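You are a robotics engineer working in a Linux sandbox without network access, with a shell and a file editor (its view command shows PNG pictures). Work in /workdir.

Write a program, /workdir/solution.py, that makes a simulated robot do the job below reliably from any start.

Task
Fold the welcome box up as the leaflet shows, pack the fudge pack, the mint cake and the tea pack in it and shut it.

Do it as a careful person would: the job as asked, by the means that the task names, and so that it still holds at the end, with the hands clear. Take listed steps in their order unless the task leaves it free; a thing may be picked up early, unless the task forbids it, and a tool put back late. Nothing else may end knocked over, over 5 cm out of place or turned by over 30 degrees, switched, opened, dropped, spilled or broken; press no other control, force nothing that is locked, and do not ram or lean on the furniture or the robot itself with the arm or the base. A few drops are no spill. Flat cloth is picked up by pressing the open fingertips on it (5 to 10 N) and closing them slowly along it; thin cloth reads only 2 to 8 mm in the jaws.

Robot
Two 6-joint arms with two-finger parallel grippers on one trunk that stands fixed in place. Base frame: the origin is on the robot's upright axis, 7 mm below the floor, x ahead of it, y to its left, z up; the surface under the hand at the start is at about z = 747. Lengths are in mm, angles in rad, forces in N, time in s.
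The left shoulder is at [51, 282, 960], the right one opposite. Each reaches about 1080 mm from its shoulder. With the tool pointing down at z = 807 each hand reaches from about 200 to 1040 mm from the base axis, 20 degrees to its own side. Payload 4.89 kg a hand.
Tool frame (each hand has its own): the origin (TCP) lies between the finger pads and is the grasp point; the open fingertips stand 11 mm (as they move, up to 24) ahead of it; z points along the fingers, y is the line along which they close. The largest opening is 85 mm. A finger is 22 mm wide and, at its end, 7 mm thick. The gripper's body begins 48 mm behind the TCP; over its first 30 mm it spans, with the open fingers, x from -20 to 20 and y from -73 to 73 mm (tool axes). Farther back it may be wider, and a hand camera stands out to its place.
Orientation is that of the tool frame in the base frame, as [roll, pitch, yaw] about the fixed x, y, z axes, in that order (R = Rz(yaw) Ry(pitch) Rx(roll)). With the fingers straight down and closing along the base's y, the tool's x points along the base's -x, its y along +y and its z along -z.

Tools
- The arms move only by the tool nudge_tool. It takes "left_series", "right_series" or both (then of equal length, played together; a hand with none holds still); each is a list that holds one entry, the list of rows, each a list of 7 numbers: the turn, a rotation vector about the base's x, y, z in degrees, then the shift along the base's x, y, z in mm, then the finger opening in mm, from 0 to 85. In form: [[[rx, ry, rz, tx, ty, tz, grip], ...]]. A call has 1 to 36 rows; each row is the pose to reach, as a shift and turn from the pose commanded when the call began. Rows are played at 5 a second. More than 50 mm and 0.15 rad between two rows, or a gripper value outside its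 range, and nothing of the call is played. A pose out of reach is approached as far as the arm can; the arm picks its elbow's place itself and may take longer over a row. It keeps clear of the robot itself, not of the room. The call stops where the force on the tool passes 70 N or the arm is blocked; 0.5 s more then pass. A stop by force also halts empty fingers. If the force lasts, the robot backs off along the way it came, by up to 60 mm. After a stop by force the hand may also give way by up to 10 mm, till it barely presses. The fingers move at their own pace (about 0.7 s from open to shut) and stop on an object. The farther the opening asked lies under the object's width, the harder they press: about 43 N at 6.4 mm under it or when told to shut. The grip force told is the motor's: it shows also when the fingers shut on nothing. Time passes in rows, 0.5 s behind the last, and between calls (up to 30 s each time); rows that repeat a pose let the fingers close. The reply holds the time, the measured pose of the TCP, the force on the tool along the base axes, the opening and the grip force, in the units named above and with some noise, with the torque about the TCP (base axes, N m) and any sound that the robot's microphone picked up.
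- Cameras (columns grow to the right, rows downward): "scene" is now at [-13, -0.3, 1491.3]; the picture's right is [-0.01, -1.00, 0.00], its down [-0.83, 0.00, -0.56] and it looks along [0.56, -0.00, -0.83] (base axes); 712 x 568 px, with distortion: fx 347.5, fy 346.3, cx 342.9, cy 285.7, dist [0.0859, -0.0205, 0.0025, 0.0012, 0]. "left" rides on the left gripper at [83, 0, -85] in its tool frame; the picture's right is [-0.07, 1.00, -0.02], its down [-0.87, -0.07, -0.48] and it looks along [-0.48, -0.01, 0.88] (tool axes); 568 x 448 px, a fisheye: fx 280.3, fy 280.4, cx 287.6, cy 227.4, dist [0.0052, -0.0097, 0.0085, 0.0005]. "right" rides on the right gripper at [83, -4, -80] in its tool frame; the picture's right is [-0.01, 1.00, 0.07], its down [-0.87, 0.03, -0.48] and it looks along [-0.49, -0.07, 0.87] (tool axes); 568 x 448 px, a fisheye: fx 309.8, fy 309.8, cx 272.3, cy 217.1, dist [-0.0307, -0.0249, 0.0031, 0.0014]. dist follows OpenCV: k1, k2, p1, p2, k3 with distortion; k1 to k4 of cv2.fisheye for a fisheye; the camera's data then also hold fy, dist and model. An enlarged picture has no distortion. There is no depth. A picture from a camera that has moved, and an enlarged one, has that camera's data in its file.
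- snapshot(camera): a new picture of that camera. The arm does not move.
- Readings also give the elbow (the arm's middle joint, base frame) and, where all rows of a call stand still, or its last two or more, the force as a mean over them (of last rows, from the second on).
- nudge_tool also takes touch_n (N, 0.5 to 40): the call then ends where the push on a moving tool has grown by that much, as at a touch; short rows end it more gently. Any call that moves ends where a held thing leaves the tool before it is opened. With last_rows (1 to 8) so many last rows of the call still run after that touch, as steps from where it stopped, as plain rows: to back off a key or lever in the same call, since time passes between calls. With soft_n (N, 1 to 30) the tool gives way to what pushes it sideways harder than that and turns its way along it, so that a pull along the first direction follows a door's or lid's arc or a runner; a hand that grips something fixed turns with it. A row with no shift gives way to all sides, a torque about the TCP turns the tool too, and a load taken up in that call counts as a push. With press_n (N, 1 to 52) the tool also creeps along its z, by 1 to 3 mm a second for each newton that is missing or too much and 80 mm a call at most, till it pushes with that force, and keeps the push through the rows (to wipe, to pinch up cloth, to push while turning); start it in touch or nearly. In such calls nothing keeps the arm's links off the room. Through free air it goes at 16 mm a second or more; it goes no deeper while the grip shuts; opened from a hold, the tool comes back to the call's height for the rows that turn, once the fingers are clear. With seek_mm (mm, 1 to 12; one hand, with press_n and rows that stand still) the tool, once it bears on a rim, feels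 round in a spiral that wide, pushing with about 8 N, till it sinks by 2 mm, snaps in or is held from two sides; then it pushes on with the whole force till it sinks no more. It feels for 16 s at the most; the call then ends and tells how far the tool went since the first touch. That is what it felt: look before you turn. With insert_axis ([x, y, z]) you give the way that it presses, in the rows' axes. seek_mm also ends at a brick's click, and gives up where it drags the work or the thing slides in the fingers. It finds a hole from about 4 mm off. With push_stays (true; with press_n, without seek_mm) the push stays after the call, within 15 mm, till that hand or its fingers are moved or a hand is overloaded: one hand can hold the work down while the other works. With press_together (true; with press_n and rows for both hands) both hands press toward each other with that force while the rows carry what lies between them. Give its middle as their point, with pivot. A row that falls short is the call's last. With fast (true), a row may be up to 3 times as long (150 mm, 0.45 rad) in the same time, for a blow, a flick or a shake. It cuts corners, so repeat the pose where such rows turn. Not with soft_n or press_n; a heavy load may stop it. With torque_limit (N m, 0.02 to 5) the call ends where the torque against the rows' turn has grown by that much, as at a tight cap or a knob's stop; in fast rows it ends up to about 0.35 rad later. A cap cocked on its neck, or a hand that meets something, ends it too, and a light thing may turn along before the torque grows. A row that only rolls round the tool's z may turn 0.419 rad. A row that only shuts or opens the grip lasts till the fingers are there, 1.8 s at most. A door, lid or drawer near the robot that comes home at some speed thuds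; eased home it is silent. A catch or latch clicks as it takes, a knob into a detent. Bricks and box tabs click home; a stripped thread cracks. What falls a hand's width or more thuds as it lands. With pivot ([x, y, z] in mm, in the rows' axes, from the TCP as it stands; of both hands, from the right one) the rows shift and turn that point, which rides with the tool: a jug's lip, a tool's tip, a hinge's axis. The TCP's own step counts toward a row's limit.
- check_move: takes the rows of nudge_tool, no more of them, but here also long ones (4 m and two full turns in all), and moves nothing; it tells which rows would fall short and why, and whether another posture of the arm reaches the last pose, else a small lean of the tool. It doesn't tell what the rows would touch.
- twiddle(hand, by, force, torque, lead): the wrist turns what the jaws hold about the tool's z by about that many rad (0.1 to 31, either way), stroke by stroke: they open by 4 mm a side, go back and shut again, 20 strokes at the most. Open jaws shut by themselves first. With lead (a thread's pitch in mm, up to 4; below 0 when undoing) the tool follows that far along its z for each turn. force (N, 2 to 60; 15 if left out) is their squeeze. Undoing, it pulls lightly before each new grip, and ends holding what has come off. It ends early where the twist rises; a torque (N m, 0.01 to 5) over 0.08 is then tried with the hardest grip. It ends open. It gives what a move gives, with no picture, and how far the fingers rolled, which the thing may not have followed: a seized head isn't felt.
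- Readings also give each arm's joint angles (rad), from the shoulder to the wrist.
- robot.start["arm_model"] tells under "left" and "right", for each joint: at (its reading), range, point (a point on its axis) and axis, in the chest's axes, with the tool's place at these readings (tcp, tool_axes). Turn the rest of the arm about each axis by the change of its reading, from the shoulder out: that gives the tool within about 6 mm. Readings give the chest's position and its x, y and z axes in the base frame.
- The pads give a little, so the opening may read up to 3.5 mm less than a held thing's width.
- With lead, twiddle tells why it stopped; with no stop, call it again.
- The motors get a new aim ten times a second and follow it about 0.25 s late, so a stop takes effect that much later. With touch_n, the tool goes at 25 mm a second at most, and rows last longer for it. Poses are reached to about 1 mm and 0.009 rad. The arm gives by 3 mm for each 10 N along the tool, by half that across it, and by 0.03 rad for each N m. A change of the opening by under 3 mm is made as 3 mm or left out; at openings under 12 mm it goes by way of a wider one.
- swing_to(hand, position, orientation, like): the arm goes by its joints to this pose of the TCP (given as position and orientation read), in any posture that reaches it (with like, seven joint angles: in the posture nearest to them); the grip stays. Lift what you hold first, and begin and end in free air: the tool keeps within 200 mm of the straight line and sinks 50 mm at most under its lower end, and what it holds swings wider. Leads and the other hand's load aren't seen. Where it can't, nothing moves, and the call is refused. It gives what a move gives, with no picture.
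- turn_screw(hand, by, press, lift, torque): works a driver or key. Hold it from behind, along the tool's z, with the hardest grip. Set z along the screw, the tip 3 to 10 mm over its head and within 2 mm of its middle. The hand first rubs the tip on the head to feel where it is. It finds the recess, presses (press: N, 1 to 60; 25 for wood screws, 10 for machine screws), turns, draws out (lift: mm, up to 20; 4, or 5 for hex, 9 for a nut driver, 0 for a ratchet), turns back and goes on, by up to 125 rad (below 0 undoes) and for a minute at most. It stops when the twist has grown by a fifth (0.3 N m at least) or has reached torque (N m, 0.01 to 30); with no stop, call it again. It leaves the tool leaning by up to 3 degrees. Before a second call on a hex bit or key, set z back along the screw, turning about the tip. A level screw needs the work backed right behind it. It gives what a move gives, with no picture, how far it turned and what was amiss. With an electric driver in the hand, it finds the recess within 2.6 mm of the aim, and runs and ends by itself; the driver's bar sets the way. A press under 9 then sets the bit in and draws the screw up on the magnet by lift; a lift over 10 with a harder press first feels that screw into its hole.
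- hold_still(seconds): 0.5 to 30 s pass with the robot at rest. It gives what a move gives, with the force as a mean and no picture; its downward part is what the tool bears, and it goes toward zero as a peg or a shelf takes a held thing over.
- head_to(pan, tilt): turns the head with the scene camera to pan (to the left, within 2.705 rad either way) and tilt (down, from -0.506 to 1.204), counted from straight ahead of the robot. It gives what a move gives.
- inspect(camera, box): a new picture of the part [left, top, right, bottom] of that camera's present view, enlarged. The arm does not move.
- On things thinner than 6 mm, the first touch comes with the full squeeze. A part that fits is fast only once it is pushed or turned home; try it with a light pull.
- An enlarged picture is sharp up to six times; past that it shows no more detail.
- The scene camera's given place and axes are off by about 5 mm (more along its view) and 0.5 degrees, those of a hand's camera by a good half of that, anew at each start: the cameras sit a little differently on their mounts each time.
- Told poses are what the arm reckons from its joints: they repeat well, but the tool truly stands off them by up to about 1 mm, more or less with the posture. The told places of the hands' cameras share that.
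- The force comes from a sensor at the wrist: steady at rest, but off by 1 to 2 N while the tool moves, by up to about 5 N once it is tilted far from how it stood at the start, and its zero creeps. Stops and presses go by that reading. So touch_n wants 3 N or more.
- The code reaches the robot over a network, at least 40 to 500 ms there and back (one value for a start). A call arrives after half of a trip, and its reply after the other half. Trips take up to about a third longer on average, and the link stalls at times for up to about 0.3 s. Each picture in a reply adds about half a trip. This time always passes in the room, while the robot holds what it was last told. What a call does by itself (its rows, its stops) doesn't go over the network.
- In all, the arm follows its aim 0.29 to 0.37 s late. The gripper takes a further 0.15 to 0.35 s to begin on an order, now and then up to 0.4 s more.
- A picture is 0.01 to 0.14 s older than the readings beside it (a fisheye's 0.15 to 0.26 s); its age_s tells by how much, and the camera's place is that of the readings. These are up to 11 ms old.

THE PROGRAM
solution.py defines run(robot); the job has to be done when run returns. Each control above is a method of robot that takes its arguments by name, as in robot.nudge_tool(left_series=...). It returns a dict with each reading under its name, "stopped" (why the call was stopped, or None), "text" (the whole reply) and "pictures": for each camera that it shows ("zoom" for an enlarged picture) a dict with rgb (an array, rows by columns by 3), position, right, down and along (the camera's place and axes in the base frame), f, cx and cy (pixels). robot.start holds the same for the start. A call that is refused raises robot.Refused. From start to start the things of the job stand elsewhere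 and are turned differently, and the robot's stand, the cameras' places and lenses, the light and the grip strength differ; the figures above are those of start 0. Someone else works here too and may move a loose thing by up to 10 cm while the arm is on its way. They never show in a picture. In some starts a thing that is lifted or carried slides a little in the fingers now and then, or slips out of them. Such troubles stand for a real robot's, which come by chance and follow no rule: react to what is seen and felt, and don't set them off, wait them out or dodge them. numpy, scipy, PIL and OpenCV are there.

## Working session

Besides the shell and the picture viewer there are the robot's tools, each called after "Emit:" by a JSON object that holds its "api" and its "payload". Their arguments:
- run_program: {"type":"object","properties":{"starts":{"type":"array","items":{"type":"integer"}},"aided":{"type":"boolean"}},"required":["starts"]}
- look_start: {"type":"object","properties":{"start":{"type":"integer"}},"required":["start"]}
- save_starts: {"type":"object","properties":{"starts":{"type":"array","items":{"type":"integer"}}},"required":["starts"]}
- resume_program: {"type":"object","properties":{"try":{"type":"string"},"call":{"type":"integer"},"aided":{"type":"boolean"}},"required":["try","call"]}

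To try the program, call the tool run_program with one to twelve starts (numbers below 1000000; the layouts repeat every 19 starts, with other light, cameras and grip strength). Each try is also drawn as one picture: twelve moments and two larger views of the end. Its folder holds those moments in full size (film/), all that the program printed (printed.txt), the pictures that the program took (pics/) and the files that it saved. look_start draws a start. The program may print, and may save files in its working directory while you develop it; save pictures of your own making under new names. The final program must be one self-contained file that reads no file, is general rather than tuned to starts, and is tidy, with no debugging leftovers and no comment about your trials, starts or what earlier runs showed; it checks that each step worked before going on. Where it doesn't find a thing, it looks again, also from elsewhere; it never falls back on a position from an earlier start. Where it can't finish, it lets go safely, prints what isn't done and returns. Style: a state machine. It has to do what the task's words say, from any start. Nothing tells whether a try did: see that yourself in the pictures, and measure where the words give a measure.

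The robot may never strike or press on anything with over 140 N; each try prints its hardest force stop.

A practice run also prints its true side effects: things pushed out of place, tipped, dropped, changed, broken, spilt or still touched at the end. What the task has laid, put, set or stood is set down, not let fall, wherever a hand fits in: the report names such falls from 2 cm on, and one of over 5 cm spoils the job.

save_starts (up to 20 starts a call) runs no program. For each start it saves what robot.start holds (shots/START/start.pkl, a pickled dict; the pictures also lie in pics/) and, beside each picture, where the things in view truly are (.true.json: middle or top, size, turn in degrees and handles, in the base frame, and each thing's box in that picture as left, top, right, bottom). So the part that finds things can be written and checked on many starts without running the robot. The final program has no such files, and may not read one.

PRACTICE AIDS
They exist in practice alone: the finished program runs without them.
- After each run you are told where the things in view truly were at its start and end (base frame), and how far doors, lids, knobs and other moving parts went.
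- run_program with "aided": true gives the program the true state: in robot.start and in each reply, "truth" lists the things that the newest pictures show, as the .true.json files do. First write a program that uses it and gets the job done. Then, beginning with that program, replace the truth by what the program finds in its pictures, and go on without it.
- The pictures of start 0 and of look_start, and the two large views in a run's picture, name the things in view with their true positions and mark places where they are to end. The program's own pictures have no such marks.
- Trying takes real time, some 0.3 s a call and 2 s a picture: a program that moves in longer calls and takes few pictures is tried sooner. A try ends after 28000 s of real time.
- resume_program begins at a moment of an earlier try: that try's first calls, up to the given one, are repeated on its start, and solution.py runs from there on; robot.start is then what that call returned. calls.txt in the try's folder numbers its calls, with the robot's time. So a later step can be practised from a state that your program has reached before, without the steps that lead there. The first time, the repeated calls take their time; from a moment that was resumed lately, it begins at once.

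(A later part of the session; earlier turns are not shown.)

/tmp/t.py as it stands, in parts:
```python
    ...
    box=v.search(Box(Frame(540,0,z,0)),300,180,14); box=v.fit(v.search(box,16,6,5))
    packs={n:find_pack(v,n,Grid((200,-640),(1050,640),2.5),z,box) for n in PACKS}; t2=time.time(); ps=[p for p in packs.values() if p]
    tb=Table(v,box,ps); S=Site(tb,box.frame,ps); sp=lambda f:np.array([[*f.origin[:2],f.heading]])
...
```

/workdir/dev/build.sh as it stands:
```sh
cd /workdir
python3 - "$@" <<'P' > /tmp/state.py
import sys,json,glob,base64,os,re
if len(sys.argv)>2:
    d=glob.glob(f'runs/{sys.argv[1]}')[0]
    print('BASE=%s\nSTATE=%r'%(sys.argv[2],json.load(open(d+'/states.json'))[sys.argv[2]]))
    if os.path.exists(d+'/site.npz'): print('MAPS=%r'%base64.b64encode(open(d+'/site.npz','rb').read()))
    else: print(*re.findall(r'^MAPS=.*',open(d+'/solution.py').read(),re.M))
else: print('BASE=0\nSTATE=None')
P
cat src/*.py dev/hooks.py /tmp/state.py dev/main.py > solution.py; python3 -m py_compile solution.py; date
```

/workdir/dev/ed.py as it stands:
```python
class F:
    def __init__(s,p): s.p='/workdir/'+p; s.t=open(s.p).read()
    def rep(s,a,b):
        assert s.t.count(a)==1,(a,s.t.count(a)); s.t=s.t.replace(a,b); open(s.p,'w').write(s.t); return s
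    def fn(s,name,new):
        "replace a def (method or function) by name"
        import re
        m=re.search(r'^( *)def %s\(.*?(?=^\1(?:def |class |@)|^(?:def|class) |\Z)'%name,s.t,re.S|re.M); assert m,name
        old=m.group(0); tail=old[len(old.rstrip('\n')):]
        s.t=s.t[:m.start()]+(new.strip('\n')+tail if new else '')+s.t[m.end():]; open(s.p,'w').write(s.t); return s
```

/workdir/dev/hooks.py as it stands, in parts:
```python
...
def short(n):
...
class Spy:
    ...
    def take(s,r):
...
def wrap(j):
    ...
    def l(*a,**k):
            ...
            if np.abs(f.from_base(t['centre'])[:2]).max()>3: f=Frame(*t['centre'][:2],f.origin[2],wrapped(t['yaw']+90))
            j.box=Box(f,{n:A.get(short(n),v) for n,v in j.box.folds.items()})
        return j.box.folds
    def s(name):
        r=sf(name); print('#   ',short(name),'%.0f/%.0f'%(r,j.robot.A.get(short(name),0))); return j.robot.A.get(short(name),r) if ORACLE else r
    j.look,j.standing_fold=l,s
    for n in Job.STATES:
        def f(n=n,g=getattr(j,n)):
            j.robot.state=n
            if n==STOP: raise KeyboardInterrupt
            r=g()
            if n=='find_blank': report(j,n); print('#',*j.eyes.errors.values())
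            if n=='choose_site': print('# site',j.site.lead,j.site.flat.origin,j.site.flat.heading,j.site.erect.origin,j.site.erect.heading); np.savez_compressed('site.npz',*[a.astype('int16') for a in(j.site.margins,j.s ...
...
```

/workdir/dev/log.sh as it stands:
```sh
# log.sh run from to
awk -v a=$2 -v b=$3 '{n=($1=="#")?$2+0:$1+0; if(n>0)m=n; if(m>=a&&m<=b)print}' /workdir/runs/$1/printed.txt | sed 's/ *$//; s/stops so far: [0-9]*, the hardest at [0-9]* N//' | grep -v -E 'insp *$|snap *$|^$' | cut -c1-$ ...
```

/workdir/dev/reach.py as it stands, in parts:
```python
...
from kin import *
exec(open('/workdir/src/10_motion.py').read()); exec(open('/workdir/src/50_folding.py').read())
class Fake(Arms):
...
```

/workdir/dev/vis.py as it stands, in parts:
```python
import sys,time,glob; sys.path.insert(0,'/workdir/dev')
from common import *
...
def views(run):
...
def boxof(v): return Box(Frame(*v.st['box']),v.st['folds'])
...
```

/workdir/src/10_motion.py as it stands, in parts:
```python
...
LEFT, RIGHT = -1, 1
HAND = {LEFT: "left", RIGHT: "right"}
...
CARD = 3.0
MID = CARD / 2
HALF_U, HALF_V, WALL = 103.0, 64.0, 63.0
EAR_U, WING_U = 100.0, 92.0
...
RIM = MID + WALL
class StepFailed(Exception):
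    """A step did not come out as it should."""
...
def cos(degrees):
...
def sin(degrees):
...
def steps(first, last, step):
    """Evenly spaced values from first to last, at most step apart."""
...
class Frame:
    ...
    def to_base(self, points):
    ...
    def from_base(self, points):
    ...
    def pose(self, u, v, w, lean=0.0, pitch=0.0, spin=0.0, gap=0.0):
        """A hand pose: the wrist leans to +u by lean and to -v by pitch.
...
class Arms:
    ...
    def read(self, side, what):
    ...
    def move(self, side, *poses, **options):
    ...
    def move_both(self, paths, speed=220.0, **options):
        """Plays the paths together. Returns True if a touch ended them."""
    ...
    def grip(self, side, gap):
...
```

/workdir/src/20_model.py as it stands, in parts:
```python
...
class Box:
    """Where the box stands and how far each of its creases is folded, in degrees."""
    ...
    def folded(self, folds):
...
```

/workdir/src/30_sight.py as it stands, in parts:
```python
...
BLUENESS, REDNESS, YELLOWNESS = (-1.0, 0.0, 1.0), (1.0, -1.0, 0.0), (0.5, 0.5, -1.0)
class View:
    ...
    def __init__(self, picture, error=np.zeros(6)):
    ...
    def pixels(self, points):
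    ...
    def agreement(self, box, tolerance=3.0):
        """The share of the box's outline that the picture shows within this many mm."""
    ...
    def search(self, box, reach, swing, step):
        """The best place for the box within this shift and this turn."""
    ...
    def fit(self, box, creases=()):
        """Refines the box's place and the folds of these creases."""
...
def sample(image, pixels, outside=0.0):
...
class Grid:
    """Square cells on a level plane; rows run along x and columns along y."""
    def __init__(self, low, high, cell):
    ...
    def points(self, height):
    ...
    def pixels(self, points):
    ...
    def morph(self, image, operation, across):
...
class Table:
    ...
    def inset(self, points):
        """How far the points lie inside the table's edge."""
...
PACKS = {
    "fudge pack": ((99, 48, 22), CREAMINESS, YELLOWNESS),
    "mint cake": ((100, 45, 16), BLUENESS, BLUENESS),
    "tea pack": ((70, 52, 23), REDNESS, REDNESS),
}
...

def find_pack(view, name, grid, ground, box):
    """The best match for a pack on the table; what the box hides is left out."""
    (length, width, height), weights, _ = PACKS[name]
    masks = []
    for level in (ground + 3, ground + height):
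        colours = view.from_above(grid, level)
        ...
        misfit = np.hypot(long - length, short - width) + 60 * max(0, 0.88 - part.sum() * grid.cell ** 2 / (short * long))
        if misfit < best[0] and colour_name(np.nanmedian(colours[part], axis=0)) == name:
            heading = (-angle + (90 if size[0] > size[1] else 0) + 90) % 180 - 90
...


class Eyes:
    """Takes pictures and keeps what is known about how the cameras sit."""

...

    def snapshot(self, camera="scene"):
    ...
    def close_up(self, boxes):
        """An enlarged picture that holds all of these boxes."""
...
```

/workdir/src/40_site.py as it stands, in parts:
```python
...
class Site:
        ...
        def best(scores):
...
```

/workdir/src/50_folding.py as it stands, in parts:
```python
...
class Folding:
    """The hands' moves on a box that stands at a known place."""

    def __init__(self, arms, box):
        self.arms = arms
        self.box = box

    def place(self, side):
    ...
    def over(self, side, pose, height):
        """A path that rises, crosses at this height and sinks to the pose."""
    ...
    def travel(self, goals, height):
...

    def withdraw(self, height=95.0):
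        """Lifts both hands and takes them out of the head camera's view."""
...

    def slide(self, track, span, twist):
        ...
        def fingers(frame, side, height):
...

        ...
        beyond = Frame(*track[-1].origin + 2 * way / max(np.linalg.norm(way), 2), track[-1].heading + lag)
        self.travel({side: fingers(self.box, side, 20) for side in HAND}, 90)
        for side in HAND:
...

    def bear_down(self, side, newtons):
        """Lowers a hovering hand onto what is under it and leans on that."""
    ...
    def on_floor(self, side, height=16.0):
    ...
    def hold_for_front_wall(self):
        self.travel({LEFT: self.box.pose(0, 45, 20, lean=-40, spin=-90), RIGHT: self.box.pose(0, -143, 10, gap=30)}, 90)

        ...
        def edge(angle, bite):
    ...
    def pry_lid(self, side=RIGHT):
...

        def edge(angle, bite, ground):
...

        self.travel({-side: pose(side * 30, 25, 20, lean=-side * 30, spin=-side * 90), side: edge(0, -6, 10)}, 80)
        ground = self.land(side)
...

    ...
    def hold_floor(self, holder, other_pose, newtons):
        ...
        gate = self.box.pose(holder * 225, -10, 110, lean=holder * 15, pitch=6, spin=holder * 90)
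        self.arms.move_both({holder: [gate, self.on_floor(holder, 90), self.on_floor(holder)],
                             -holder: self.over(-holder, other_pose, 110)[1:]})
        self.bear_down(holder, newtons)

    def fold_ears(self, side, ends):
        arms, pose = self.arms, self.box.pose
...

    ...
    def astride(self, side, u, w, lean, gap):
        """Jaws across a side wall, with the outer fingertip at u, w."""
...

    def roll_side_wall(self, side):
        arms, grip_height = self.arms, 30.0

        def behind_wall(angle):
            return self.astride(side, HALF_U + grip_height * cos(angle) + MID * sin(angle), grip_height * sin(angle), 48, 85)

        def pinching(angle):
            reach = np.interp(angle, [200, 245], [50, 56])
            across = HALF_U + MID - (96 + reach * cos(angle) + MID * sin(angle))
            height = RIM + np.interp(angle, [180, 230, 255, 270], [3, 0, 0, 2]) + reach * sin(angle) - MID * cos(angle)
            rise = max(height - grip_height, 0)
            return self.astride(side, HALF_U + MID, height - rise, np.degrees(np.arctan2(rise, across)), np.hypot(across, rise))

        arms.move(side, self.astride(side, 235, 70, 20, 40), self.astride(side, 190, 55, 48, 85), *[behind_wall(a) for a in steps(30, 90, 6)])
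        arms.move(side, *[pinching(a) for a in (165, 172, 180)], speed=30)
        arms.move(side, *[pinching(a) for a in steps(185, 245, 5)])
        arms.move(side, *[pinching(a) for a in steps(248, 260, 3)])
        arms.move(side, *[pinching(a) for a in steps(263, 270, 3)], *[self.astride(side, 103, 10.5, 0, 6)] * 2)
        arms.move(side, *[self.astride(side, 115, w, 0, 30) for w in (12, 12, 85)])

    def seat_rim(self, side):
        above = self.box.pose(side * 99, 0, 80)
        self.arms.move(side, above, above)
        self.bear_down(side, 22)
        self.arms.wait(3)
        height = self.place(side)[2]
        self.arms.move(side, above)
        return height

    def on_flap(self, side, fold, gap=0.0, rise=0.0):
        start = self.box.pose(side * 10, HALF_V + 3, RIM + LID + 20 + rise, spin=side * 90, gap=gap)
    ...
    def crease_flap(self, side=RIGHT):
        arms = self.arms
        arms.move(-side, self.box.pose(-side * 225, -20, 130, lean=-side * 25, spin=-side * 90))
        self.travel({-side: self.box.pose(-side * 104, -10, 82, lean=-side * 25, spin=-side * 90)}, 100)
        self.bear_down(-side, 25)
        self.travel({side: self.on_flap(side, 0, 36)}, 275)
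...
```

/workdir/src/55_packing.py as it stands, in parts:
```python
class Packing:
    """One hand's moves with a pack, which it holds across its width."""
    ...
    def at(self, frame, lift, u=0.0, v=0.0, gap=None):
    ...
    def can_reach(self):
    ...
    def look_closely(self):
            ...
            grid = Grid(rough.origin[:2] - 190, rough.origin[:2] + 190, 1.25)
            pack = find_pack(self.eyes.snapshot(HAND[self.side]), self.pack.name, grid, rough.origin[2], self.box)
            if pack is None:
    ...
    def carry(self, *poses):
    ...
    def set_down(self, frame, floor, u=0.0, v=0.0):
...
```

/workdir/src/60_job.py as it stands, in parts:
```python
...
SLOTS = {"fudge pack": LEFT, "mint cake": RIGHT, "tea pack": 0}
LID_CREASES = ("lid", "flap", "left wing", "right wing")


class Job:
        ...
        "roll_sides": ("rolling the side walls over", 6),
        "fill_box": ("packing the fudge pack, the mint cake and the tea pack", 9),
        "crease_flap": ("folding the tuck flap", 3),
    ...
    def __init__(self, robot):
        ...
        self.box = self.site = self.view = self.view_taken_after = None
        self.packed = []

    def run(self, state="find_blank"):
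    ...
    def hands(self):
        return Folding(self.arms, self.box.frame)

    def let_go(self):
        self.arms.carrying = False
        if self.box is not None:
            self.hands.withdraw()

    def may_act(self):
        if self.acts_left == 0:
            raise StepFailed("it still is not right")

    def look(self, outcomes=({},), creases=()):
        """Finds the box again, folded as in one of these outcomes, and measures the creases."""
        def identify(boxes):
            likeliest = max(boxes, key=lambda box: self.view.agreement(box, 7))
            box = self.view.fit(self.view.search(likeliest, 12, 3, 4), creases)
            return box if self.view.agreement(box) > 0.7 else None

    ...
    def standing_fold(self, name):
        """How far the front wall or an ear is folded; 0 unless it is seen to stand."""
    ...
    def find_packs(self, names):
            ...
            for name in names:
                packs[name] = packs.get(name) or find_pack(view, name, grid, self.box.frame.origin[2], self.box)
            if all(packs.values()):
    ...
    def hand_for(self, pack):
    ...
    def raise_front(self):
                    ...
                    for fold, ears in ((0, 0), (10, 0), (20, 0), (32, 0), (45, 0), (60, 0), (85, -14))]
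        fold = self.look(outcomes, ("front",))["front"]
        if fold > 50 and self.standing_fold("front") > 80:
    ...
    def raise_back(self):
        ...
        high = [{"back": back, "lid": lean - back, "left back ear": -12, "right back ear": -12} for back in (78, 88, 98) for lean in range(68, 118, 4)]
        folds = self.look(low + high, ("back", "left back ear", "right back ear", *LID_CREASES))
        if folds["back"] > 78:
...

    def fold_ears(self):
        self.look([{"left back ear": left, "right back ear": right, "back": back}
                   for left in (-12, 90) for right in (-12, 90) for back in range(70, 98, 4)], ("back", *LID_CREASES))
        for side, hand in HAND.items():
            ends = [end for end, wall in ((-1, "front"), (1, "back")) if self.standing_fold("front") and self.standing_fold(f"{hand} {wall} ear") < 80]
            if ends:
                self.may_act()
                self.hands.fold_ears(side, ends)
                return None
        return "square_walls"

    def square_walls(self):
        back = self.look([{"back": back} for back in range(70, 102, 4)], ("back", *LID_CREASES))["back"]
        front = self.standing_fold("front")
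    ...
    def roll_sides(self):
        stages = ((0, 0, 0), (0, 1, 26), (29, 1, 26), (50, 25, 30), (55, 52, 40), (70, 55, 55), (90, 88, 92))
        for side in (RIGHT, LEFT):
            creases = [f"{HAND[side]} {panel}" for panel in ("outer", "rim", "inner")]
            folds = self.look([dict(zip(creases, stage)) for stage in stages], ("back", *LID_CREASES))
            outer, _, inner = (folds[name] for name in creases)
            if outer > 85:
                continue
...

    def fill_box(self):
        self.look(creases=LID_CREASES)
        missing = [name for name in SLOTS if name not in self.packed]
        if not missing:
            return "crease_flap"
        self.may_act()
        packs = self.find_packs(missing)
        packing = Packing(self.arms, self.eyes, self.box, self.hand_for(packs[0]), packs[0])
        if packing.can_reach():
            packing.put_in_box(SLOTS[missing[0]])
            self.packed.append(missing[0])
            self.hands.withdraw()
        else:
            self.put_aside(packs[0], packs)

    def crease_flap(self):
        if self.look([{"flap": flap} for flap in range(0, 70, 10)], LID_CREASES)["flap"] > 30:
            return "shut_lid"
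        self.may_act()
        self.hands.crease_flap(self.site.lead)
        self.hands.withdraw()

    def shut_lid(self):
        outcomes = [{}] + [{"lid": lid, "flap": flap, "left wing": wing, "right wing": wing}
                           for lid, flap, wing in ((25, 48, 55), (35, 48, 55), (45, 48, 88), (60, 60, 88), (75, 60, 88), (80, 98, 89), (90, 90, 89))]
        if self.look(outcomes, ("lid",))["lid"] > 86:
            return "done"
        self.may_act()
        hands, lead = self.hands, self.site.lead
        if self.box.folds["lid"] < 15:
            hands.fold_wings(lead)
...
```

View /tmp/a.png

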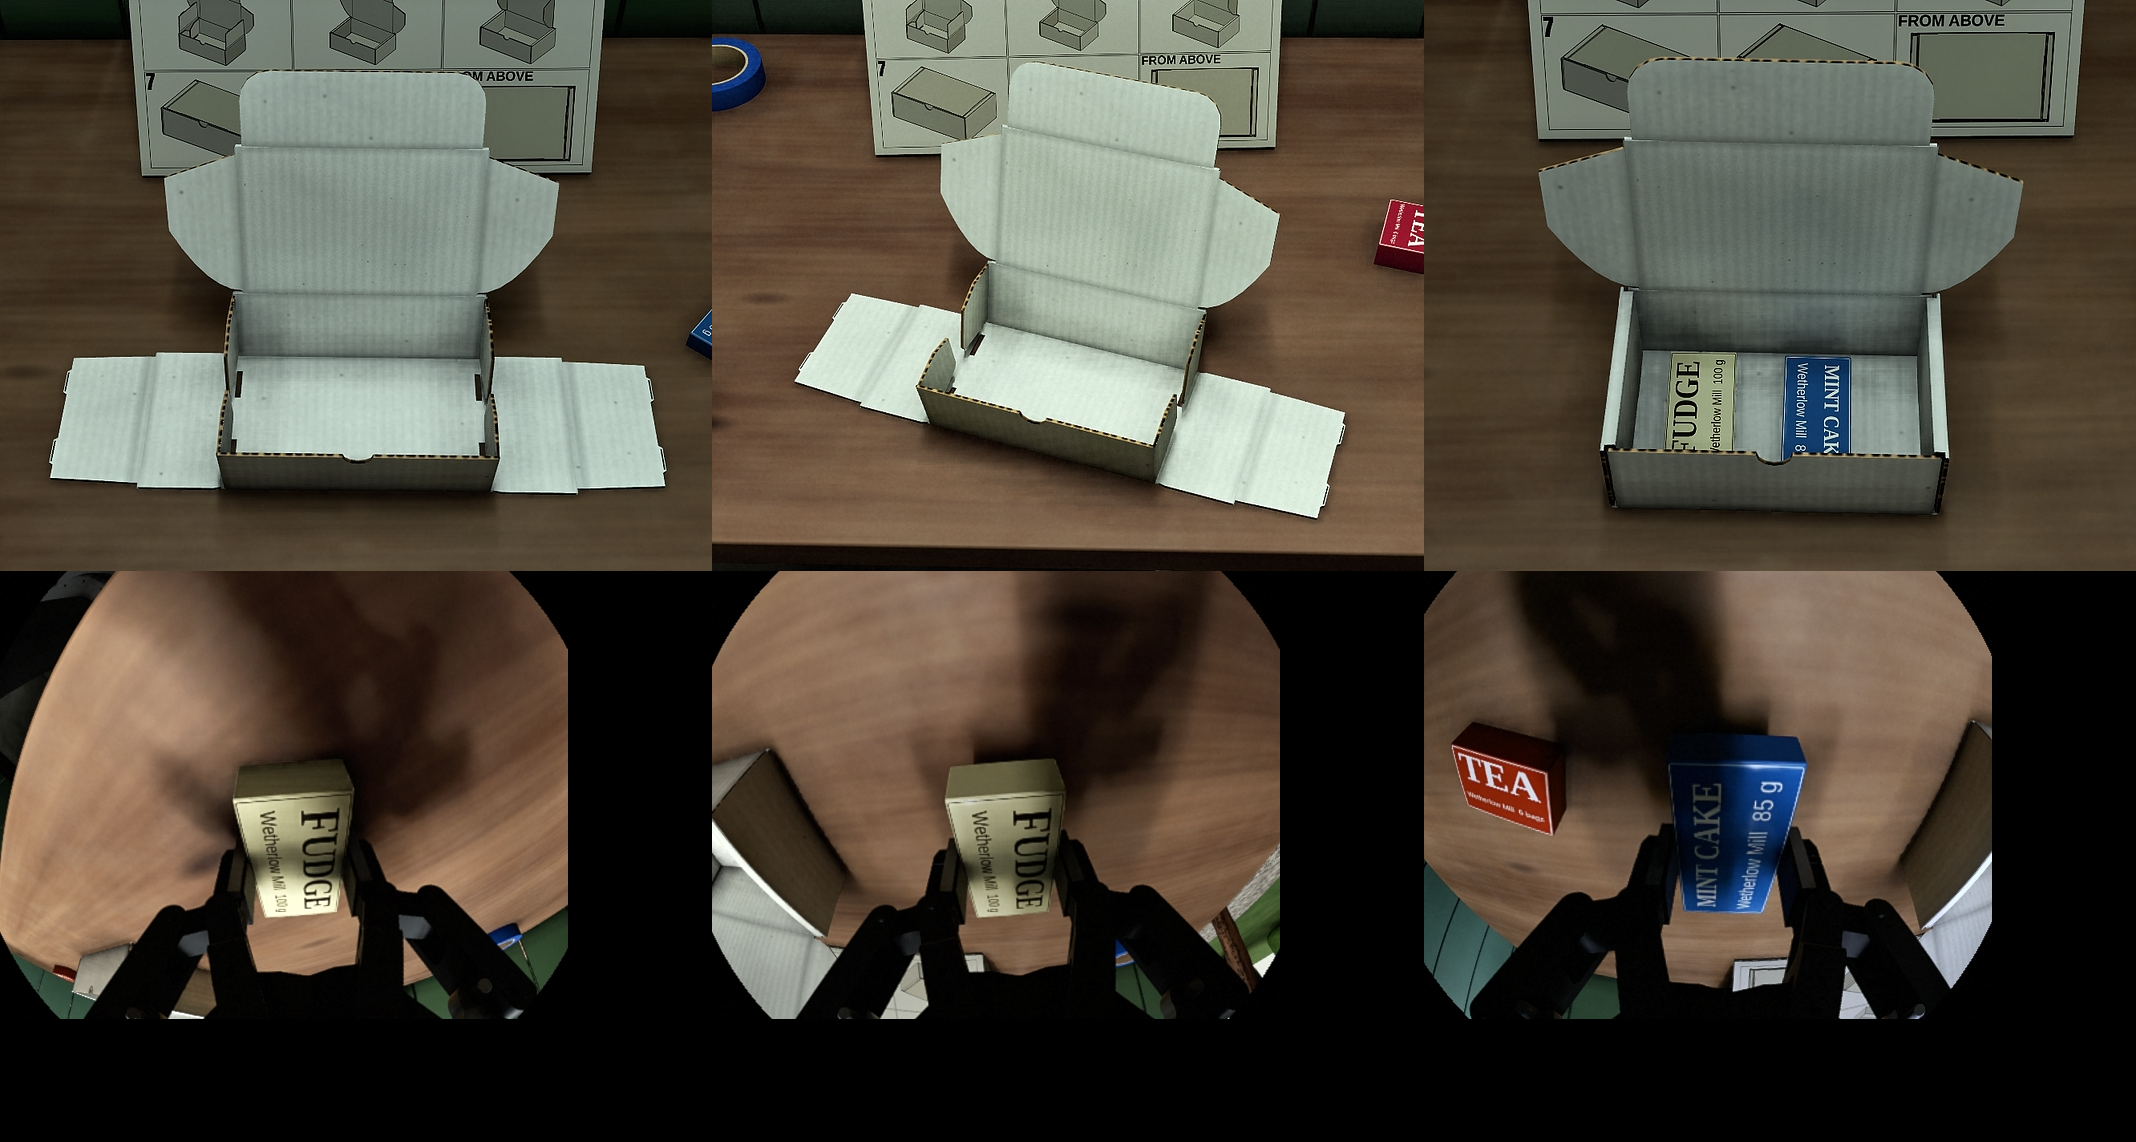

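```bash
cd /workdir && cat > /tmp/e.py <<'E'
import sys; sys.path.insert(0,'/workdir/dev')
from ed import F
f=F('src/30_sight.py')
f.rep('''class Eyes:''','''def find_packed(view, name, box):
    """The [u, v] corners of what shows of a pack in the open box; None if it is not there."""
    (_, _, height), _, weights = PACKS[name]
    frame, grid = box.frame, Grid((-110, -75), (110, 75), 1.0)
    eye, mask = frame.from_base(view.eye), True
    card = np.median(sample(view.log, view.pixels(frame.to_base([(u, HALF_V, 56) for u in range(-85, 86, 5)]))), axis=0)
    for level in (CARD + height / 2, CARD + height):
        spots = grid.points(level)
        u, v, _ = np.moveaxis(spots + (eye - spots) * (RIM - level) / (eye[2] - level), -1, 0)
        colours = sample(view.log, view.pixels(frame.to_base(spots))) - card
        tinted = (colours @ weights > 0.16) & ((colours @ REDNESS > 0.4) == (weights == REDNESS))
        tinted = grid.morph(grid.morph(tinted & (np.abs(u) < 93) & (np.abs(v) < 59), cv2.MORPH_OPEN, 2), cv2.MORPH_CLOSE, 16)
        mask = mask & ndimage.binary_fill_holes(tinted)
    parts, count = ndimage.label(grid.morph(mask, cv2.MORPH_OPEN, 10))
    cells = max((np.argwhere(parts == number) for number in range(1, count + 1)), key=len, default=())
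    return cv2.convexHull(np.float32(cells))[:, 0] + grid.low if len(cells) > 700 else None


class Eyes:''')

f=F('src/50_folding.py')
f.rep('''    def __init__(self, arms, box):
        self.arms = arms
        self.box = box
''','''    def __init__(self, arms, box, confirm_place):
        self.arms, self.box, self.confirm_place = arms, box, confirm_place
''')
f.rep('''    def withdraw(self''','''    def approach(self, paths):
        """Brings the hands over the box, and down only if it is still where it was seen."""
        self.arms.move_both({side: path[:-1] for side, path in paths.items()})
        self.confirm_place()
        self.arms.move_both({side: path[-1:] for side, path in paths.items()})

    def reach_for(self, goals, height=90.0):
        self.approach({side: self.over(side, pose, height) for side, pose in goals.items()})

    def withdraw(self''')
f.rep("self.travel({side: fingers(self.box, side, 20) for side in HAND}, 90)","self.reach_for({side: fingers(self.box, side, 20) for side in HAND}, 60)")
f.rep("self.travel({LEFT: self.box.pose(0, 45, 20, lean=-40, spin=-90), RIGHT: self.box.pose(0, -143, 10, gap=30)}, 90)","self.reach_for({LEFT: self.box.pose(0, 45, 20, lean=-40, spin=-90), RIGHT: self.box.pose(0, -143, 10, gap=30)})")
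f.rep("self.travel({-side: pose(side * 30, 25, 20, lean=-side * 30, spin=-side * 90), side: edge(0, -6, 10)}, 80)","self.reach_for({-side: pose(side * 30, 25, 20, lean=-side * 30, spin=-side * 90), side: edge(0, -6, 10)})")
f.rep('''        self.arms.move_both({holder: [gate, self.on_floor(holder, 90), self.on_floor(holder)],
                             -holder: self.over(-holder, other_pose, 110)[1:]})''','''        self.approach({holder: [gate, self.on_floor(holder, 90), self.on_floor(holder)], -holder: self.over(-holder, other_pose, 110)[1:]})''')
f.fn('roll_side_wall','''
    def roll_side_wall(self, side):
        """One finger stands the outer wall up while the other takes the inner wall down."""
        arms, grip_height = self.arms, 30.0

        def behind_wall(angle):
            return self.astride(side, HALF_U + grip_height * cos(angle) + MID * sin(angle), grip_height * sin(angle),
                                np.interp(angle, [72, 96], [48, 55]), 85)

        def pinching(angle):
            outer = HALF_U + MID - np.interp(angle, [185, 215], [3, 0])
            reach = np.interp(angle, [175, 205, 245], [44, 50, 56])
            across = outer - (96 + reach * cos(angle) + MID * sin(angle))
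            height = RIM + np.interp(angle, [180, 230, 255, 270], [3, 0, 0, 2]) + reach * sin(angle) - MID * cos(angle)
            rise = max(height - grip_height, 0)
            return self.astride(side, outer, height - rise, np.degrees(np.arctan2(rise, across)), np.hypot(across, rise))

        arms.move(side, self.astride(side, 235, 70, 20, 40), self.astride(side, 190, 55, 48, 85), *[behind_wall(a) for a in steps(30, 96, 6)])
        arms.move(side, *[pinching(a) for a in (150, 160, 170, 180)], speed=30)
        for angles in (steps(185, 215, 5), steps(220, 245, 5)):
            arms.move(side, *[pinching(a) for a in angles])
            if arms.read(side, "finger_gap") > arms.aim[side][6] + 5:
                raise StepFailed("the inner wall is caught")
        arms.move(side, *[pinching(a) for a in steps(248, 260, 3)])
        arms.move(side, *[pinching(a) for a in steps(263, 270, 3)], *[self.astride(side, 103, 10.5, 0, 6)] * 2)
        arms.move(side, *[self.astride(side, 115, 12, 0, 30)] * 4)
        arms.move(side, self.astride(side, 115, 85, 0, 30))
''')
f.rep('''    def on_flap(self''','''    def on_rim(self, side):
        return self.box.pose(side * 104, -10, 82, lean=side * 25, spin=side * 90)

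    def beside_box(self, side):
        return self.box.pose(side * 225, -20, 130, lean=side * 25, spin=side * 90)

    def push_pack(self, side, start, end):
        """A finger slides a pack to this side's wall while the other hand steadies the box."""
        def finger(u, w):
            return self.box.pose(u, 2, w, pitch=12)

        arms = self.arms
        self.approach({side: [finger(side * 225, 130), finger(start, 100), finger(start, 60)],
                       -side: [self.beside_box(-side), *self.over(-side, self.on_rim(-side), 100)[1:]]})
        self.bear_down(-side, 14)
        if arms.move(side, finger(start, 10), touch_n=4):
            raise StepFailed("no room for a finger beside the pack")
        arms.move(side, finger(end, 10), touch_n=7)
        arms.move(side, finger(self.place(side)[0] - side * 10, 14), finger(0, 95))
        self.withdraw()

    def on_flap(self''')
f.rep('''        arms.move(-side, self.box.pose(-side * 225, -20, 130, lean=-side * 25, spin=-side * 90))
        self.travel({-side: self.box.pose(-side * 104, -10, 82, lean=-side * 25, spin=-side * 90)}, 100)
''','''        self.approach({-side: [self.beside_box(-side), *self.over(-side, self.on_rim(-side), 100)[1:]]})
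''')

f=F('src/55_packing.py')
f.fn('put_in_box','''
    def put_in_box(self, u):
        side, frame = self.side, self.box.frame
        self.take()
        self.eyes.snapshot(HAND[side])
        self.carry(self.at(self.pack.frame, 35), self.at(frame, 35, side * 250, -10))
        self.eyes.snapshot(HAND[side])
        self.carry(self.at(frame, 35, side * 170), self.at(frame, 82, side * 145), self.at(frame, 82, u), self.at(frame, 74, u))
        self.eyes.snapshot(HAND[side])
        self.set_down(frame, CARD, u, 2)
        self.arms.move(side, self.at(frame, 95, u, -5))
''')

f=F('src/60_job.py')
f.rep("return Folding(self.arms, self.box.frame)","return Folding(self.arms, self.box.frame, self.confirm_place)")
f.rep("        self.packed = []\n","")
f.fn('let_go','''
    def let_go(self):
        """Opens jaws that have shut on card and takes the hands away."""
        arms = self.arms
        arms.carrying = False
        try:
            for side in HAND:
                gap = arms.read(side, "finger_gap")
                if gap > 1.5 and arms.read(side, "grip_force") > 4:
                    arms.grip(side, gap + 18)
            if self.box is not None:
                self.hands.withdraw(130)
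        except (StepFailed, self.robot.Refused) as trouble:
            print(f"Trouble with taking the hands away: {trouble}")
''')
f.fn('look','''
    def look(self, *choices, creases=()):
        """Finds the box again, picks the best fit from each list of folds and measures the creases."""
        def chosen(view, box, tolerance):
            for options in choices:
                box = max(map(box.folded, options), key=lambda box: view.agreement(box, tolerance))
            return box

        def identified(box):
            box = self.view.search(chosen(self.view, box, 7), 12, 3, 4)
            return self.view.fit(chosen(self.view, self.view.fit(box), 4), creases)

        def variants(box):
            return [box] + [box.folded(folds) for options in choices for folds in options]

        if self.view_taken_after is not self.arms.reply:
            self.view, self.view_taken_after = self.eyes.close_up(variants(self.box)), self.arms.reply
        box = identified(self.box)
        if self.view.agreement(box) < 0.8:
            wide = self.eyes.snapshot()
            box = wide.search(chosen(wide, wide.search(box, 150, 45, 10), 10), 20, 6, 4)
            self.view = self.eyes.close_up(variants(box))
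            box = identified(box)
        if self.view.agreement(box) < 0.7:
            raise StepFailed("the box does not look as it should")
        self.box = box
        return box.folds

    def confirm_place(self):
        view = self.eyes.snapshot()
        if view.agreement(view.search(self.box, 112, 24, 8), 8) > view.agreement(self.box, 8) + 0.15:
            raise StepFailed("the box was moved")
''')
f.rep('self.look(outcomes, ("front",))','self.look(outcomes, creases=("front",))')
f.rep('self.look(low + high, ("back",','self.look(low + high, creases=("back",')
f.fn('fold_ears','''
    def fold_ears(self):
        ears = [f"{hand} back ear" for hand in HAND.values()]
        folds = self.look(options("back", range(70, 102, 4)), *[options(ear, (-12, 15, 40, 65, 90)) for ear in ears], creases=("back", *LID_CREASES))
        self.standing_fold("front")
        for side, hand in HAND.items():
            ends = [end for end, fold in ((-1, self.standing_fold(f"{hand} front ear")), (1, folds[f"{hand} back ear"])) if fold < 80]
            if ends:
                self.may_act()
                self.hands.fold_ears(side, ends)
                return None
        return "square_walls"
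''')
f.rep('self.look([{"back": back} for back in range(70, 102, 4)], ("back", *LID_CREASES))','self.look(options("back", range(70, 102, 4)), creases=("back", *LID_CREASES))')
f.rep('''        for side in (RIGHT, LEFT):
            creases = [f"{HAND[side]} {panel}" for panel in ("outer", "rim", "inner")]
            folds = self.look([dict(zip(creases, stage)) for stage in stages], ("back", *LID_CREASES))
            outer, _, inner = (folds[name] for name in creases)
''','''        creases = {side: [f"{hand} {panel}" for panel in ("outer", "rim", "inner")] for side, hand in HAND.items()}
        folds = self.look(*[[dict(zip(names, stage)) for stage in stages] for names in creases.values()], creases=("back", *LID_CREASES))
        for side in (RIGHT, LEFT):
            outer, _, inner = (folds[name] for name in creases[side])
''')
f.fn('fill_box','''
    def fill_box(self):
        """Lays two packs in and slides them to the side walls; the third goes between them."""
        self.look(creases=LID_CREASES)
        packed = {name: find_packed(self.view, name, self.box) for name in SLOTS}
        free = {LEFT: -WING_U, RIGHT: WING_U}
        for name, slot in SLOTS.items():
            if packed[name] is None:
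                self.may_act()
                self.fetch([name for name in SLOTS if packed[name] is None], slot * 26 or (free[LEFT] + free[RIGHT]) / 2)
                return None
            if slot:
                inner, outer = np.sort(slot * packed[name][:, 0])[[0, -1]]
                free[slot] = slot * inner
                if outer < PACKED_U - 5:
                    self.may_act()
                    start = slot * max(inner - 18, (inner + slot * free[-slot]) / 2)
                    self.hands.push_pack(slot, start, slot * (inner + PACKED_U - outer - 10))
                    return None
        return "crease_flap"

    def fetch(self, names, u):
        packs = self.find_packs(names)
        packing = Packing(self.arms, self.eyes, self.box, self.hand_for(packs[0]), packs[0])
        if packing.can_reach():
            packing.put_in_box(u)
            self.hands.withdraw()
        else:
            self.put_aside(packs[0], packs)
''')
f.rep('self.look([{"flap": flap} for flap in range(0, 70, 10)], LID_CREASES)','self.look(options("flap", range(0, 70, 10)), creases=LID_CREASES)')
f.rep('self.look(outcomes, ("lid",))','self.look(outcomes, creases=("lid",))')
f.rep('''LID_CREASES = ("lid", "flap", "left wing", "right wing")
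''','''PACKED_U = 85.0
LID_CREASES = ("lid", "flap", "left wing", "right wing")


def options(crease, folds):
    return [{crease: fold} for fold in folds]
''')
f.rep('the tea pack", 9)','the tea pack", 14)')

f=F('dev/hooks.py')
f.rep("j.box=Box(f,{n:A.get(short(n),v) for n,v in j.box.folds.items()})","j.box=Box(f,{n:A[short(n)] if short(n) in j.robot.fresh else v for n,v in j.box.folds.items()})")
f.rep("        out=[]\n","        out=[]\n        if r.get('truth'): s.fresh=[short(o['name']) for o in r['truth']]\n")
f.rep("    j.look,j.standing_fold=l,s\n","""    j.look,j.standing_fold=l,s
    def fp(view,name,box,g=find_packed):
        r=g(view,name,box); t=j.robot.T.get(name)
        if r is not None: print('#   ',name[0],r.min(0),r.max(0),t and box.frame.from_base(t['centre']))
        return r
    j.fill_box.__func__.__globals__['find_packed']=fp
""")
E
python3 /tmp/e.py; sh dev/build.sh 058_start0 175
```

```text
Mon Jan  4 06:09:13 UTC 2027
```

Emit:
{"api": "resume_program", "payload": {"try": "058_start0", "call": 175, "aided": true}}

```text
start 0: the program ran to its end; ended at 616 s after 190 calls; force stops 0; side effects: none; picture: runs/059_start0/film.png
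truly, at the start (base frame, mm): welcome box middle [429.0, -17.0, 749.0], turned -107.0 degrees; fudge pack middle [436.0, 345.0, 758.0], turned -34.0 degrees; welcome box inside top [433.0, -18.0, 750.0], turned -107.0 degrees; mint cake middle [633.0, -325.0, 755.0], turned 140.0 degrees; tea pack middle [504.0, -369.0, 759.0], turned 72.0 degrees; welcome box left inner wall middle [490.0, 178.0, 749.0], turned to 0.0 degrees (shut 90.0, open 0.0); welcome box left back ear middle [557.0, 78.0, 749.0], turned to 0.0 degrees (shut 90.0, open 0.0); welcome box left lid wing middle [645.0, 37.0, 749.0], turned to 0.0 degrees (shut 90.0, open 0.0); welcome box left wall top middle [479.0, 145.0, 749.0], turned to 0.0 degrees (shut 90.0, open 0.0); welcome box right lid wing middle [577.0, -184.0, 749.0], turned to 0.0 degrees (shut 90.0, open 0.0); welcome box left outer wall middle [469.0, 112.0, 749.0], turned to 0.0 degrees (shut 90.0, open 0.0); welcome box right back ear middle [481.0, -168.0, 749.0], turned to 0.0 degrees (shut 90.0, open 0.0); masking tape middle [874.0, 433.0, 759.0], turned -77.0 degrees; box leaflet middle [906.0, -10.0, 880.0], turned -89.0 degrees; welcome box right inner wall middle [368.0, -212.0, 749.0], turned to 0.0 degrees (shut 90.0, open 0.0); welcome box right wall top middle [379.0, -179.0, 749.0], turned to 0.0 degrees (shut 90.0, open 0.0)
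truly, at the end (base frame, mm): welcome box middle [531.0, -4.0, 749.0], turned -91.0 degrees; fudge pack middle [531.0, 23.0, 761.0], turned -1.0 degrees; welcome box inside top [535.0, -4.0, 750.0], turned -91.0 degrees; mint cake middle [633.0, -325.0, 755.0], turned 140.0 degrees; tea pack middle [504.0, -369.0, 759.0], turned 72.0 degrees; welcome box right lid wing middle [598.0, -120.0, 875.0], turned to 1.4 degrees (shut 90.0, open 0.0); welcome box left lid wing middle [601.0, 111.0, 875.0], turned to 0.0 degrees (shut 90.0, open 0.0); welcome box right wall top middle [530.0, -104.0, 812.0], turned to 86.2 degrees (shut 90.0, open 0.0); welcome box left wall top middle [532.0, 97.0, 812.0], turned to 84.9 degrees (shut 90.0, open 0.0); welcome box right outer wall middle [530.0, -107.0, 781.0], turned to 89.6 degrees (shut 90.0, open 0.0); welcome box left front ear middle [496.0, 97.0, 779.0], turned to 89.6 degrees (shut 90.0, open 0.0); welcome box right inner wall middle [530.0, -100.0, 781.0], turned to 93.2 degrees (shut 90.0, open 0.0); welcome box left outer wall middle [532.0, 100.0, 781.0], turned to 89.6 degrees (shut 90.0, open 0.0); welcome box left inner wall middle [532.0, 93.0, 781.0], turned to 94.4 degrees (shut 90.0, open 0.0)
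truly, parts that move: welcome box left inner wall turns from 90 (shut) to 0 (open) degrees: 0 at the start, 0 to 108.8 on the way, 94.4 at the end; welcome box left back ear turns from 90 (shut) to 0 (open) degrees: 0 at the start, -27.8 to 158.8 on the way, 89.6 at the end; welcome box left lid wing turns from 90 (shut) to 0 (open) degrees: 0 at the start, 0 to 0 on the way, 0 at the end; welcome box left wall top turns from 90 (shut) to 0 (open) degrees: 0 at the start, 0 to 99.2 on the way, 84.9 at the end; welcome box right lid wing turns from 90 (shut) to 0 (open) degrees: 0 at the start, 0 to 7.4 on the way, 1.4 at the end; welcome box left outer wall turns from 90 (shut) to 0 (open) degrees: 0 at the start, 0 to 90.3 on the way, 89.6 at the end; welcome box right back ear turns from 90 (shut) to 0 (open) degrees: 0 at the start, -27.8 to 158.7 on the way, 89.6 at the end; welcome box right inner wall turns from 90 (shut) to 0 (open) degrees: 0 at the start, 0 to 105 on the way, 93.2 at the end
```

```bash
cd /workdir && sh dev/log.sh 059_start0 175 212;  cat > /tmp/v.py <<'E'
exec(open('/workdir/dev/vis.py').read())
np.set_printoptions(precision=2)
V=views('058_start0'); v=V[214]; b=boxof(v); fr=b.frame
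card = np.median(sample(v.log, v.pixels(fr.to_base([(u, HALF_V, 56) for u in range(-85, 86, 5)]))), axis=0)
for n,P in (('f',[(u,vv,25) for u in range(-70,-30,2) for vv in range(-20,40,2)]),('m',[(u,vv,19) for u in range(8,44,2) for vv in range(-20,40,2)]),('floor',[(u,vv,3) for u in range(55,90,2) for vv in range(-10,60,2)]),('wall',[(u,62,w) for u in range(-90,90,2) for w in range(30,50,2)])):
    c=sample(v.log,v.pixels(fr.to_base(P)))-card
    print(n,*[np.percentile(c@w,[10,50,90]) for w in (YELLOWNESS,BLUENESS,REDNESS)])
print([find_packed(v,n,b) for n in PACKS])
E
python3 /tmp/v.py
```

```text
# 177 roll_sides 0.4s err(0.5,0.1,0.6) -0.2 a0.95 B92/88 lid-7/-3 flap2/-1 Linner92/94
# 177 fill_box 0.3s err(0.3,0.9,0.6) -0.3 a0.96 B90/88 lid-4/-3 flap3/-1
179 0s can_reach chec  every row is in reach
180 461s look_closely l(-320,-47,94.6) F(0,0,0) B=89
182 463s take l(-347,-97,34.8) F(0,0,0)
183 465s take l(-347,-97,6.2) F(0,-1,-0)
184 467s take l(-347,-98,6.6) F(1,-1,-1) g43.5/7
185 469s take l(-347,-98,6.8) F(0,-1,-0) g42.9/21
187 472s carry l(-250,-11,42.2) F(0,-0,-1) g42.9/21 f@522,247,794,-1,t0
189 475s carry l(-27,-1,81.1) F(0,0,-1) g42.9/21 f@529,23,833,-1,t0
191 479s set_down l(-27,1,8.8) F(-0,-0,-0) g42.9/21 f@531,23,761,-1,t0
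192 481s set_down l(-26,2,8.4) F(1,-0,0)
193 482s set_down l(-26,1,47.2) F(1,-0,-1)
194 484s put_in_box l(-26,-6,101.0) F(1,-0,-1)
195 488s withdraw l(-403,-116,299.6) F(0,0,0) r(397,-106,299.9) F(-1,0,-0)
# 196 fill_box 0.3s err(0.1,1.2,0.6) -0.4 a0.95 lid-4/-3 flap3/-1
198 491s glances head
200 492s glances head
202 0s can_reach chec  right hand would fall short: row 1, 2, 3 (row 1: the arm would meet the robot's body; short by 86.0 mm and 0.646 rad; no clear posture reaches the last pose from here; it
203 0s can_reach chec  right hand would fall short: row 1, 2, 3 (row 1: the arm would meet the robot's body; short by 86.0 mm and 0.646 rad; no clear posture reaches the last pose from here; it
204 0s can_reach chec  right hand would fall short: row 1, 2, 3 (row 1: the arm would meet the robot's body; short by 73.0 mm and 0.209 rad; no clear posture reaches the last pose from here; it
205 0s can_reach chec  right hand would fall short: row 1, 2, 3 (row 1: the arm would meet the robot's body; short by 73.0 mm and 0.541 rad; no clear posture reaches the last pose from here; it
206 0s can_reach chec  right hand would fall short: row 1, 2, 3 (row 1: the arm would meet the robot's body; short by 44.0 mm and 0.122 rad; no clear posture reaches the last pose from here; it
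207 0s can_reach chec  right hand would fall short: row 1, 2, 3 (row 1: the arm would meet the robot's body; short by 86.0 mm and 0.646 rad; no clear posture reaches the last pose from here; it
208 0s can_reach chec  right hand would fall short: row 1, 2, 3 (row 1: the arm would meet the robot's body; short by 73.0 mm and 0.209 rad; no clear posture reaches the last pose from here; it
209 0s can_reach chec  right hand would fall short: row 1, 2, 3 (row 1: the arm would meet the robot's body; short by 34.0 mm and 0.262 rad; no clear posture reaches the last pose from here; it
210 0s can_reach chec  right hand would fall short: row 1, 2, 3 (row 1: the arm would meet the robot's body; short by 26.0 mm and 0.07 rad; no clear posture reaches the last pose from here; it
Trouble with packing the fudge pack, the mint cake and the tea pack: the fudge pack is out of reach
211 496s withdraw l(-403,-115,299.6) F(0,0,0) r(397,-107,300.0) F(-0,0,0)
# 212 fill_box 0.3s err(0.1,1.3,0.6) -0.4 a0.95 lid-4/-3 flap3/-1
f [0.17 0.19 0.22] [-0.25 -0.21 -0.2 ] [0.04 0.05 0.07]
m [-1.01 -0.93 -0.2 ] [0.24 1.32 1.46] [-0.89 -0.78 -0.07]
floor [-0.01 -0.   -0.  ] [-0.    0.    0.01] [0.   0.01 0.01]
wall [-0.03  0.01  0.05] [-0.06 -0.01  0.04] [-0.02  0.    0.02]
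[array([[-28.,   6.],
       [-29.,  34.],
       [-30.,  40.],
       [-31.,  43.],
       [-33.,  45.],
       [-42.,  45.],
       [-63.,  44.],
       [-68.,  43.],
       [-70.,  41.],
       [-71.,  38.],
       [-71.,   1.],
       [-70., -18.],
       [-69., -21.],
       [-67., -23.],
       [-31., -23.],
       [-29., -21.],
       [-28., -18.]]), array([[ 48.,  44.],
       [ 47.,  47.],
       [ 45.,  49.],
       [  8.,  49.],
       [  6.,  47.],
       [  4.,  41.],
       [  4., -16.],
       [  5., -19.],
       [  7., -21.],
       [ 45., -21.],
       [ 47., -19.],
       [ 48., -16.]]), None]
```

```bash
cd /workdir && cat > /tmp/e.py <<'E'
import sys; sys.path.insert(0,'/workdir/dev')
from ed import F
f=F('src/30_sight.py')
f.rep("(colours @ weights > 0.16)","(colours @ weights > (0.095 if weights == YELLOWNESS else 0.3))")
f.rep('''def find_pack(view, name, grid, ground, box):''','''def find_pack(view, name, grid, box, table=None):''')
f.rep('''    masks = []
    for level in (ground + 3''','''    ground, masks = box.frame.origin[2], []
    for level in (ground + 3''')
f.rep('''        if misfit < best[0] and colour_name''','''        on_table = table is None or table.inset(grid.points(ground)[part]).max() > 0
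        if misfit < best[0] and on_table and colour_name''')
F('src/55_packing.py').rep("grid, rough.origin[2], self.box)","grid, self.box)")
F('src/60_job.py').rep("grid, self.box.frame.origin[2], self.box)","grid, self.box, self.site and self.site.table)")
E
python3 /tmp/e.py; sed -i 's/,2.5),z,box)/,2.5),box)/' /tmp/t.py; sh dev/build.sh 058_start0 175
```

```text
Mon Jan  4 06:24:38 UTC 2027
```

Emit:
{"api": "resume_program", "payload": {"try": "058_start0", "call": 175, "aided": true}}

```text
start 0: the program ran to its end; ended at 754 s after 134 calls; force stops 0; side effects: none; picture: runs/060_start0/film.png
truly, at the start (base frame, mm): welcome box middle [429.0, -17.0, 749.0], turned -107.0 degrees; fudge pack middle [436.0, 345.0, 758.0], turned -34.0 degrees; welcome box inside top [433.0, -18.0, 750.0], turned -107.0 degrees; mint cake middle [633.0, -325.0, 755.0], turned 140.0 degrees; tea pack middle [504.0, -369.0, 759.0], turned 72.0 degrees; welcome box left inner wall middle [490.0, 178.0, 749.0], turned to 0.0 degrees (shut 90.0, open 0.0); welcome box left back ear middle [557.0, 78.0, 749.0], turned to 0.0 degrees (shut 90.0, open 0.0); welcome box left lid wing middle [645.0, 37.0, 749.0], turned to 0.0 degrees (shut 90.0, open 0.0); welcome box left wall top middle [479.0, 145.0, 749.0], turned to 0.0 degrees (shut 90.0, open 0.0); welcome box right lid wing middle [577.0, -184.0, 749.0], turned to 0.0 degrees (shut 90.0, open 0.0); welcome box left outer wall middle [469.0, 112.0, 749.0], turned to 0.0 degrees (shut 90.0, open 0.0); welcome box right back ear middle [481.0, -168.0, 749.0], turned to 0.0 degrees (shut 90.0, open 0.0); masking tape middle [874.0, 433.0, 759.0], turned -77.0 degrees; box leaflet middle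 [906.0, -10.0, 880.0], turned -89.0 degrees; welcome box right inner wall middle [368.0, -212.0, 749.0], turned to 0.0 degrees (shut 90.0, open 0.0); welcome box right wall top middle [379.0, -179.0, 749.0], turned to 0.0 degrees (shut 90.0, open 0.0)
truly, at the end (base frame, mm): welcome box middle [533.0, -4.0, 749.0], turned -91.0 degrees; fudge pack middle [532.0, 63.0, 761.0], turned 0.0 degrees; mint cake middle [536.0, -70.0, 758.0], turned -177.0 degrees; tea pack middle [532.0, -3.0, 762.0], turned -1.0 degrees; welcome box right wall top middle [531.0, -105.0, 812.0], turned to 86.2 degrees (shut 90.0, open 0.0); welcome box left wall top middle [534.0, 96.0, 812.0], turned to 85.0 degrees (shut 90.0, open 0.0); welcome box right front ear middle [496.0, -104.0, 779.0], turned to 89.6 degrees (shut 90.0, open 0.0); welcome box right outer wall middle [531.0, -108.0, 781.0], turned to 89.6 degrees (shut 90.0, open 0.0); welcome box left front ear middle [498.0, 96.0, 779.0], turned to 89.6 degrees (shut 90.0, open 0.0); welcome box right lid wing middle [531.0, -97.0, 787.0], turned to 89.0 degrees (shut 90.0, open 0.0); welcome box right inner wall middle [532.0, -101.0, 781.0], turned to 93.1 degrees (shut 90.0, open 0.0); welcome box left outer wall middle [534.0, 99.0, 781.0], turned to 89.6 degrees (shut 90.0, open 0.0); welcome box left lid wing middle [533.0, 88.0, 787.0], turned to 89.0 degrees (shut 90.0, open 0.0); welcome box left inner wall middle [534.0, 92.0, 781.0], turned to 94.3 degrees (shut 90.0, open 0.0)
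truly, parts that move: welcome box left inner wall turns from 90 (shut) to 0 (open) degrees: 0 at the start, 0 to 94.4 on the way, 94.3 at the end; welcome box left back ear turns from 90 (shut) to 0 (open) degrees: 0 at the start, 0 to 89.6 on the way, 89.6 at the end; welcome box left lid wing turns from 90 (shut) to 0 (open) degrees: 0 at the start, 0 to 96 on the way, 89 at the end; welcome box left wall top turns from 90 (shut) to 0 (open) degrees: 0 at the start, 0 to 85 on the way, 85 at the end; welcome box right lid wing turns from 90 (shut) to 0 (open) degrees: 0 at the start, -0.1 to 96.2 on the way, 89 at the end; welcome box left outer wall turns from 90 (shut) to 0 (open) degrees: 0 at the start, 0 to 90.2 on the way, 89.6 at the end; welcome box right back ear turns from 90 (shut) to 0 (open) degrees: 0 at the start, 0 to 89.6 on the way, 89.6 at the end; welcome box right inner wall turns from 90 (shut) to 0 (open) degrees: 0 at the start, 0 to 93.2 on the way, 93.1 at the end
```

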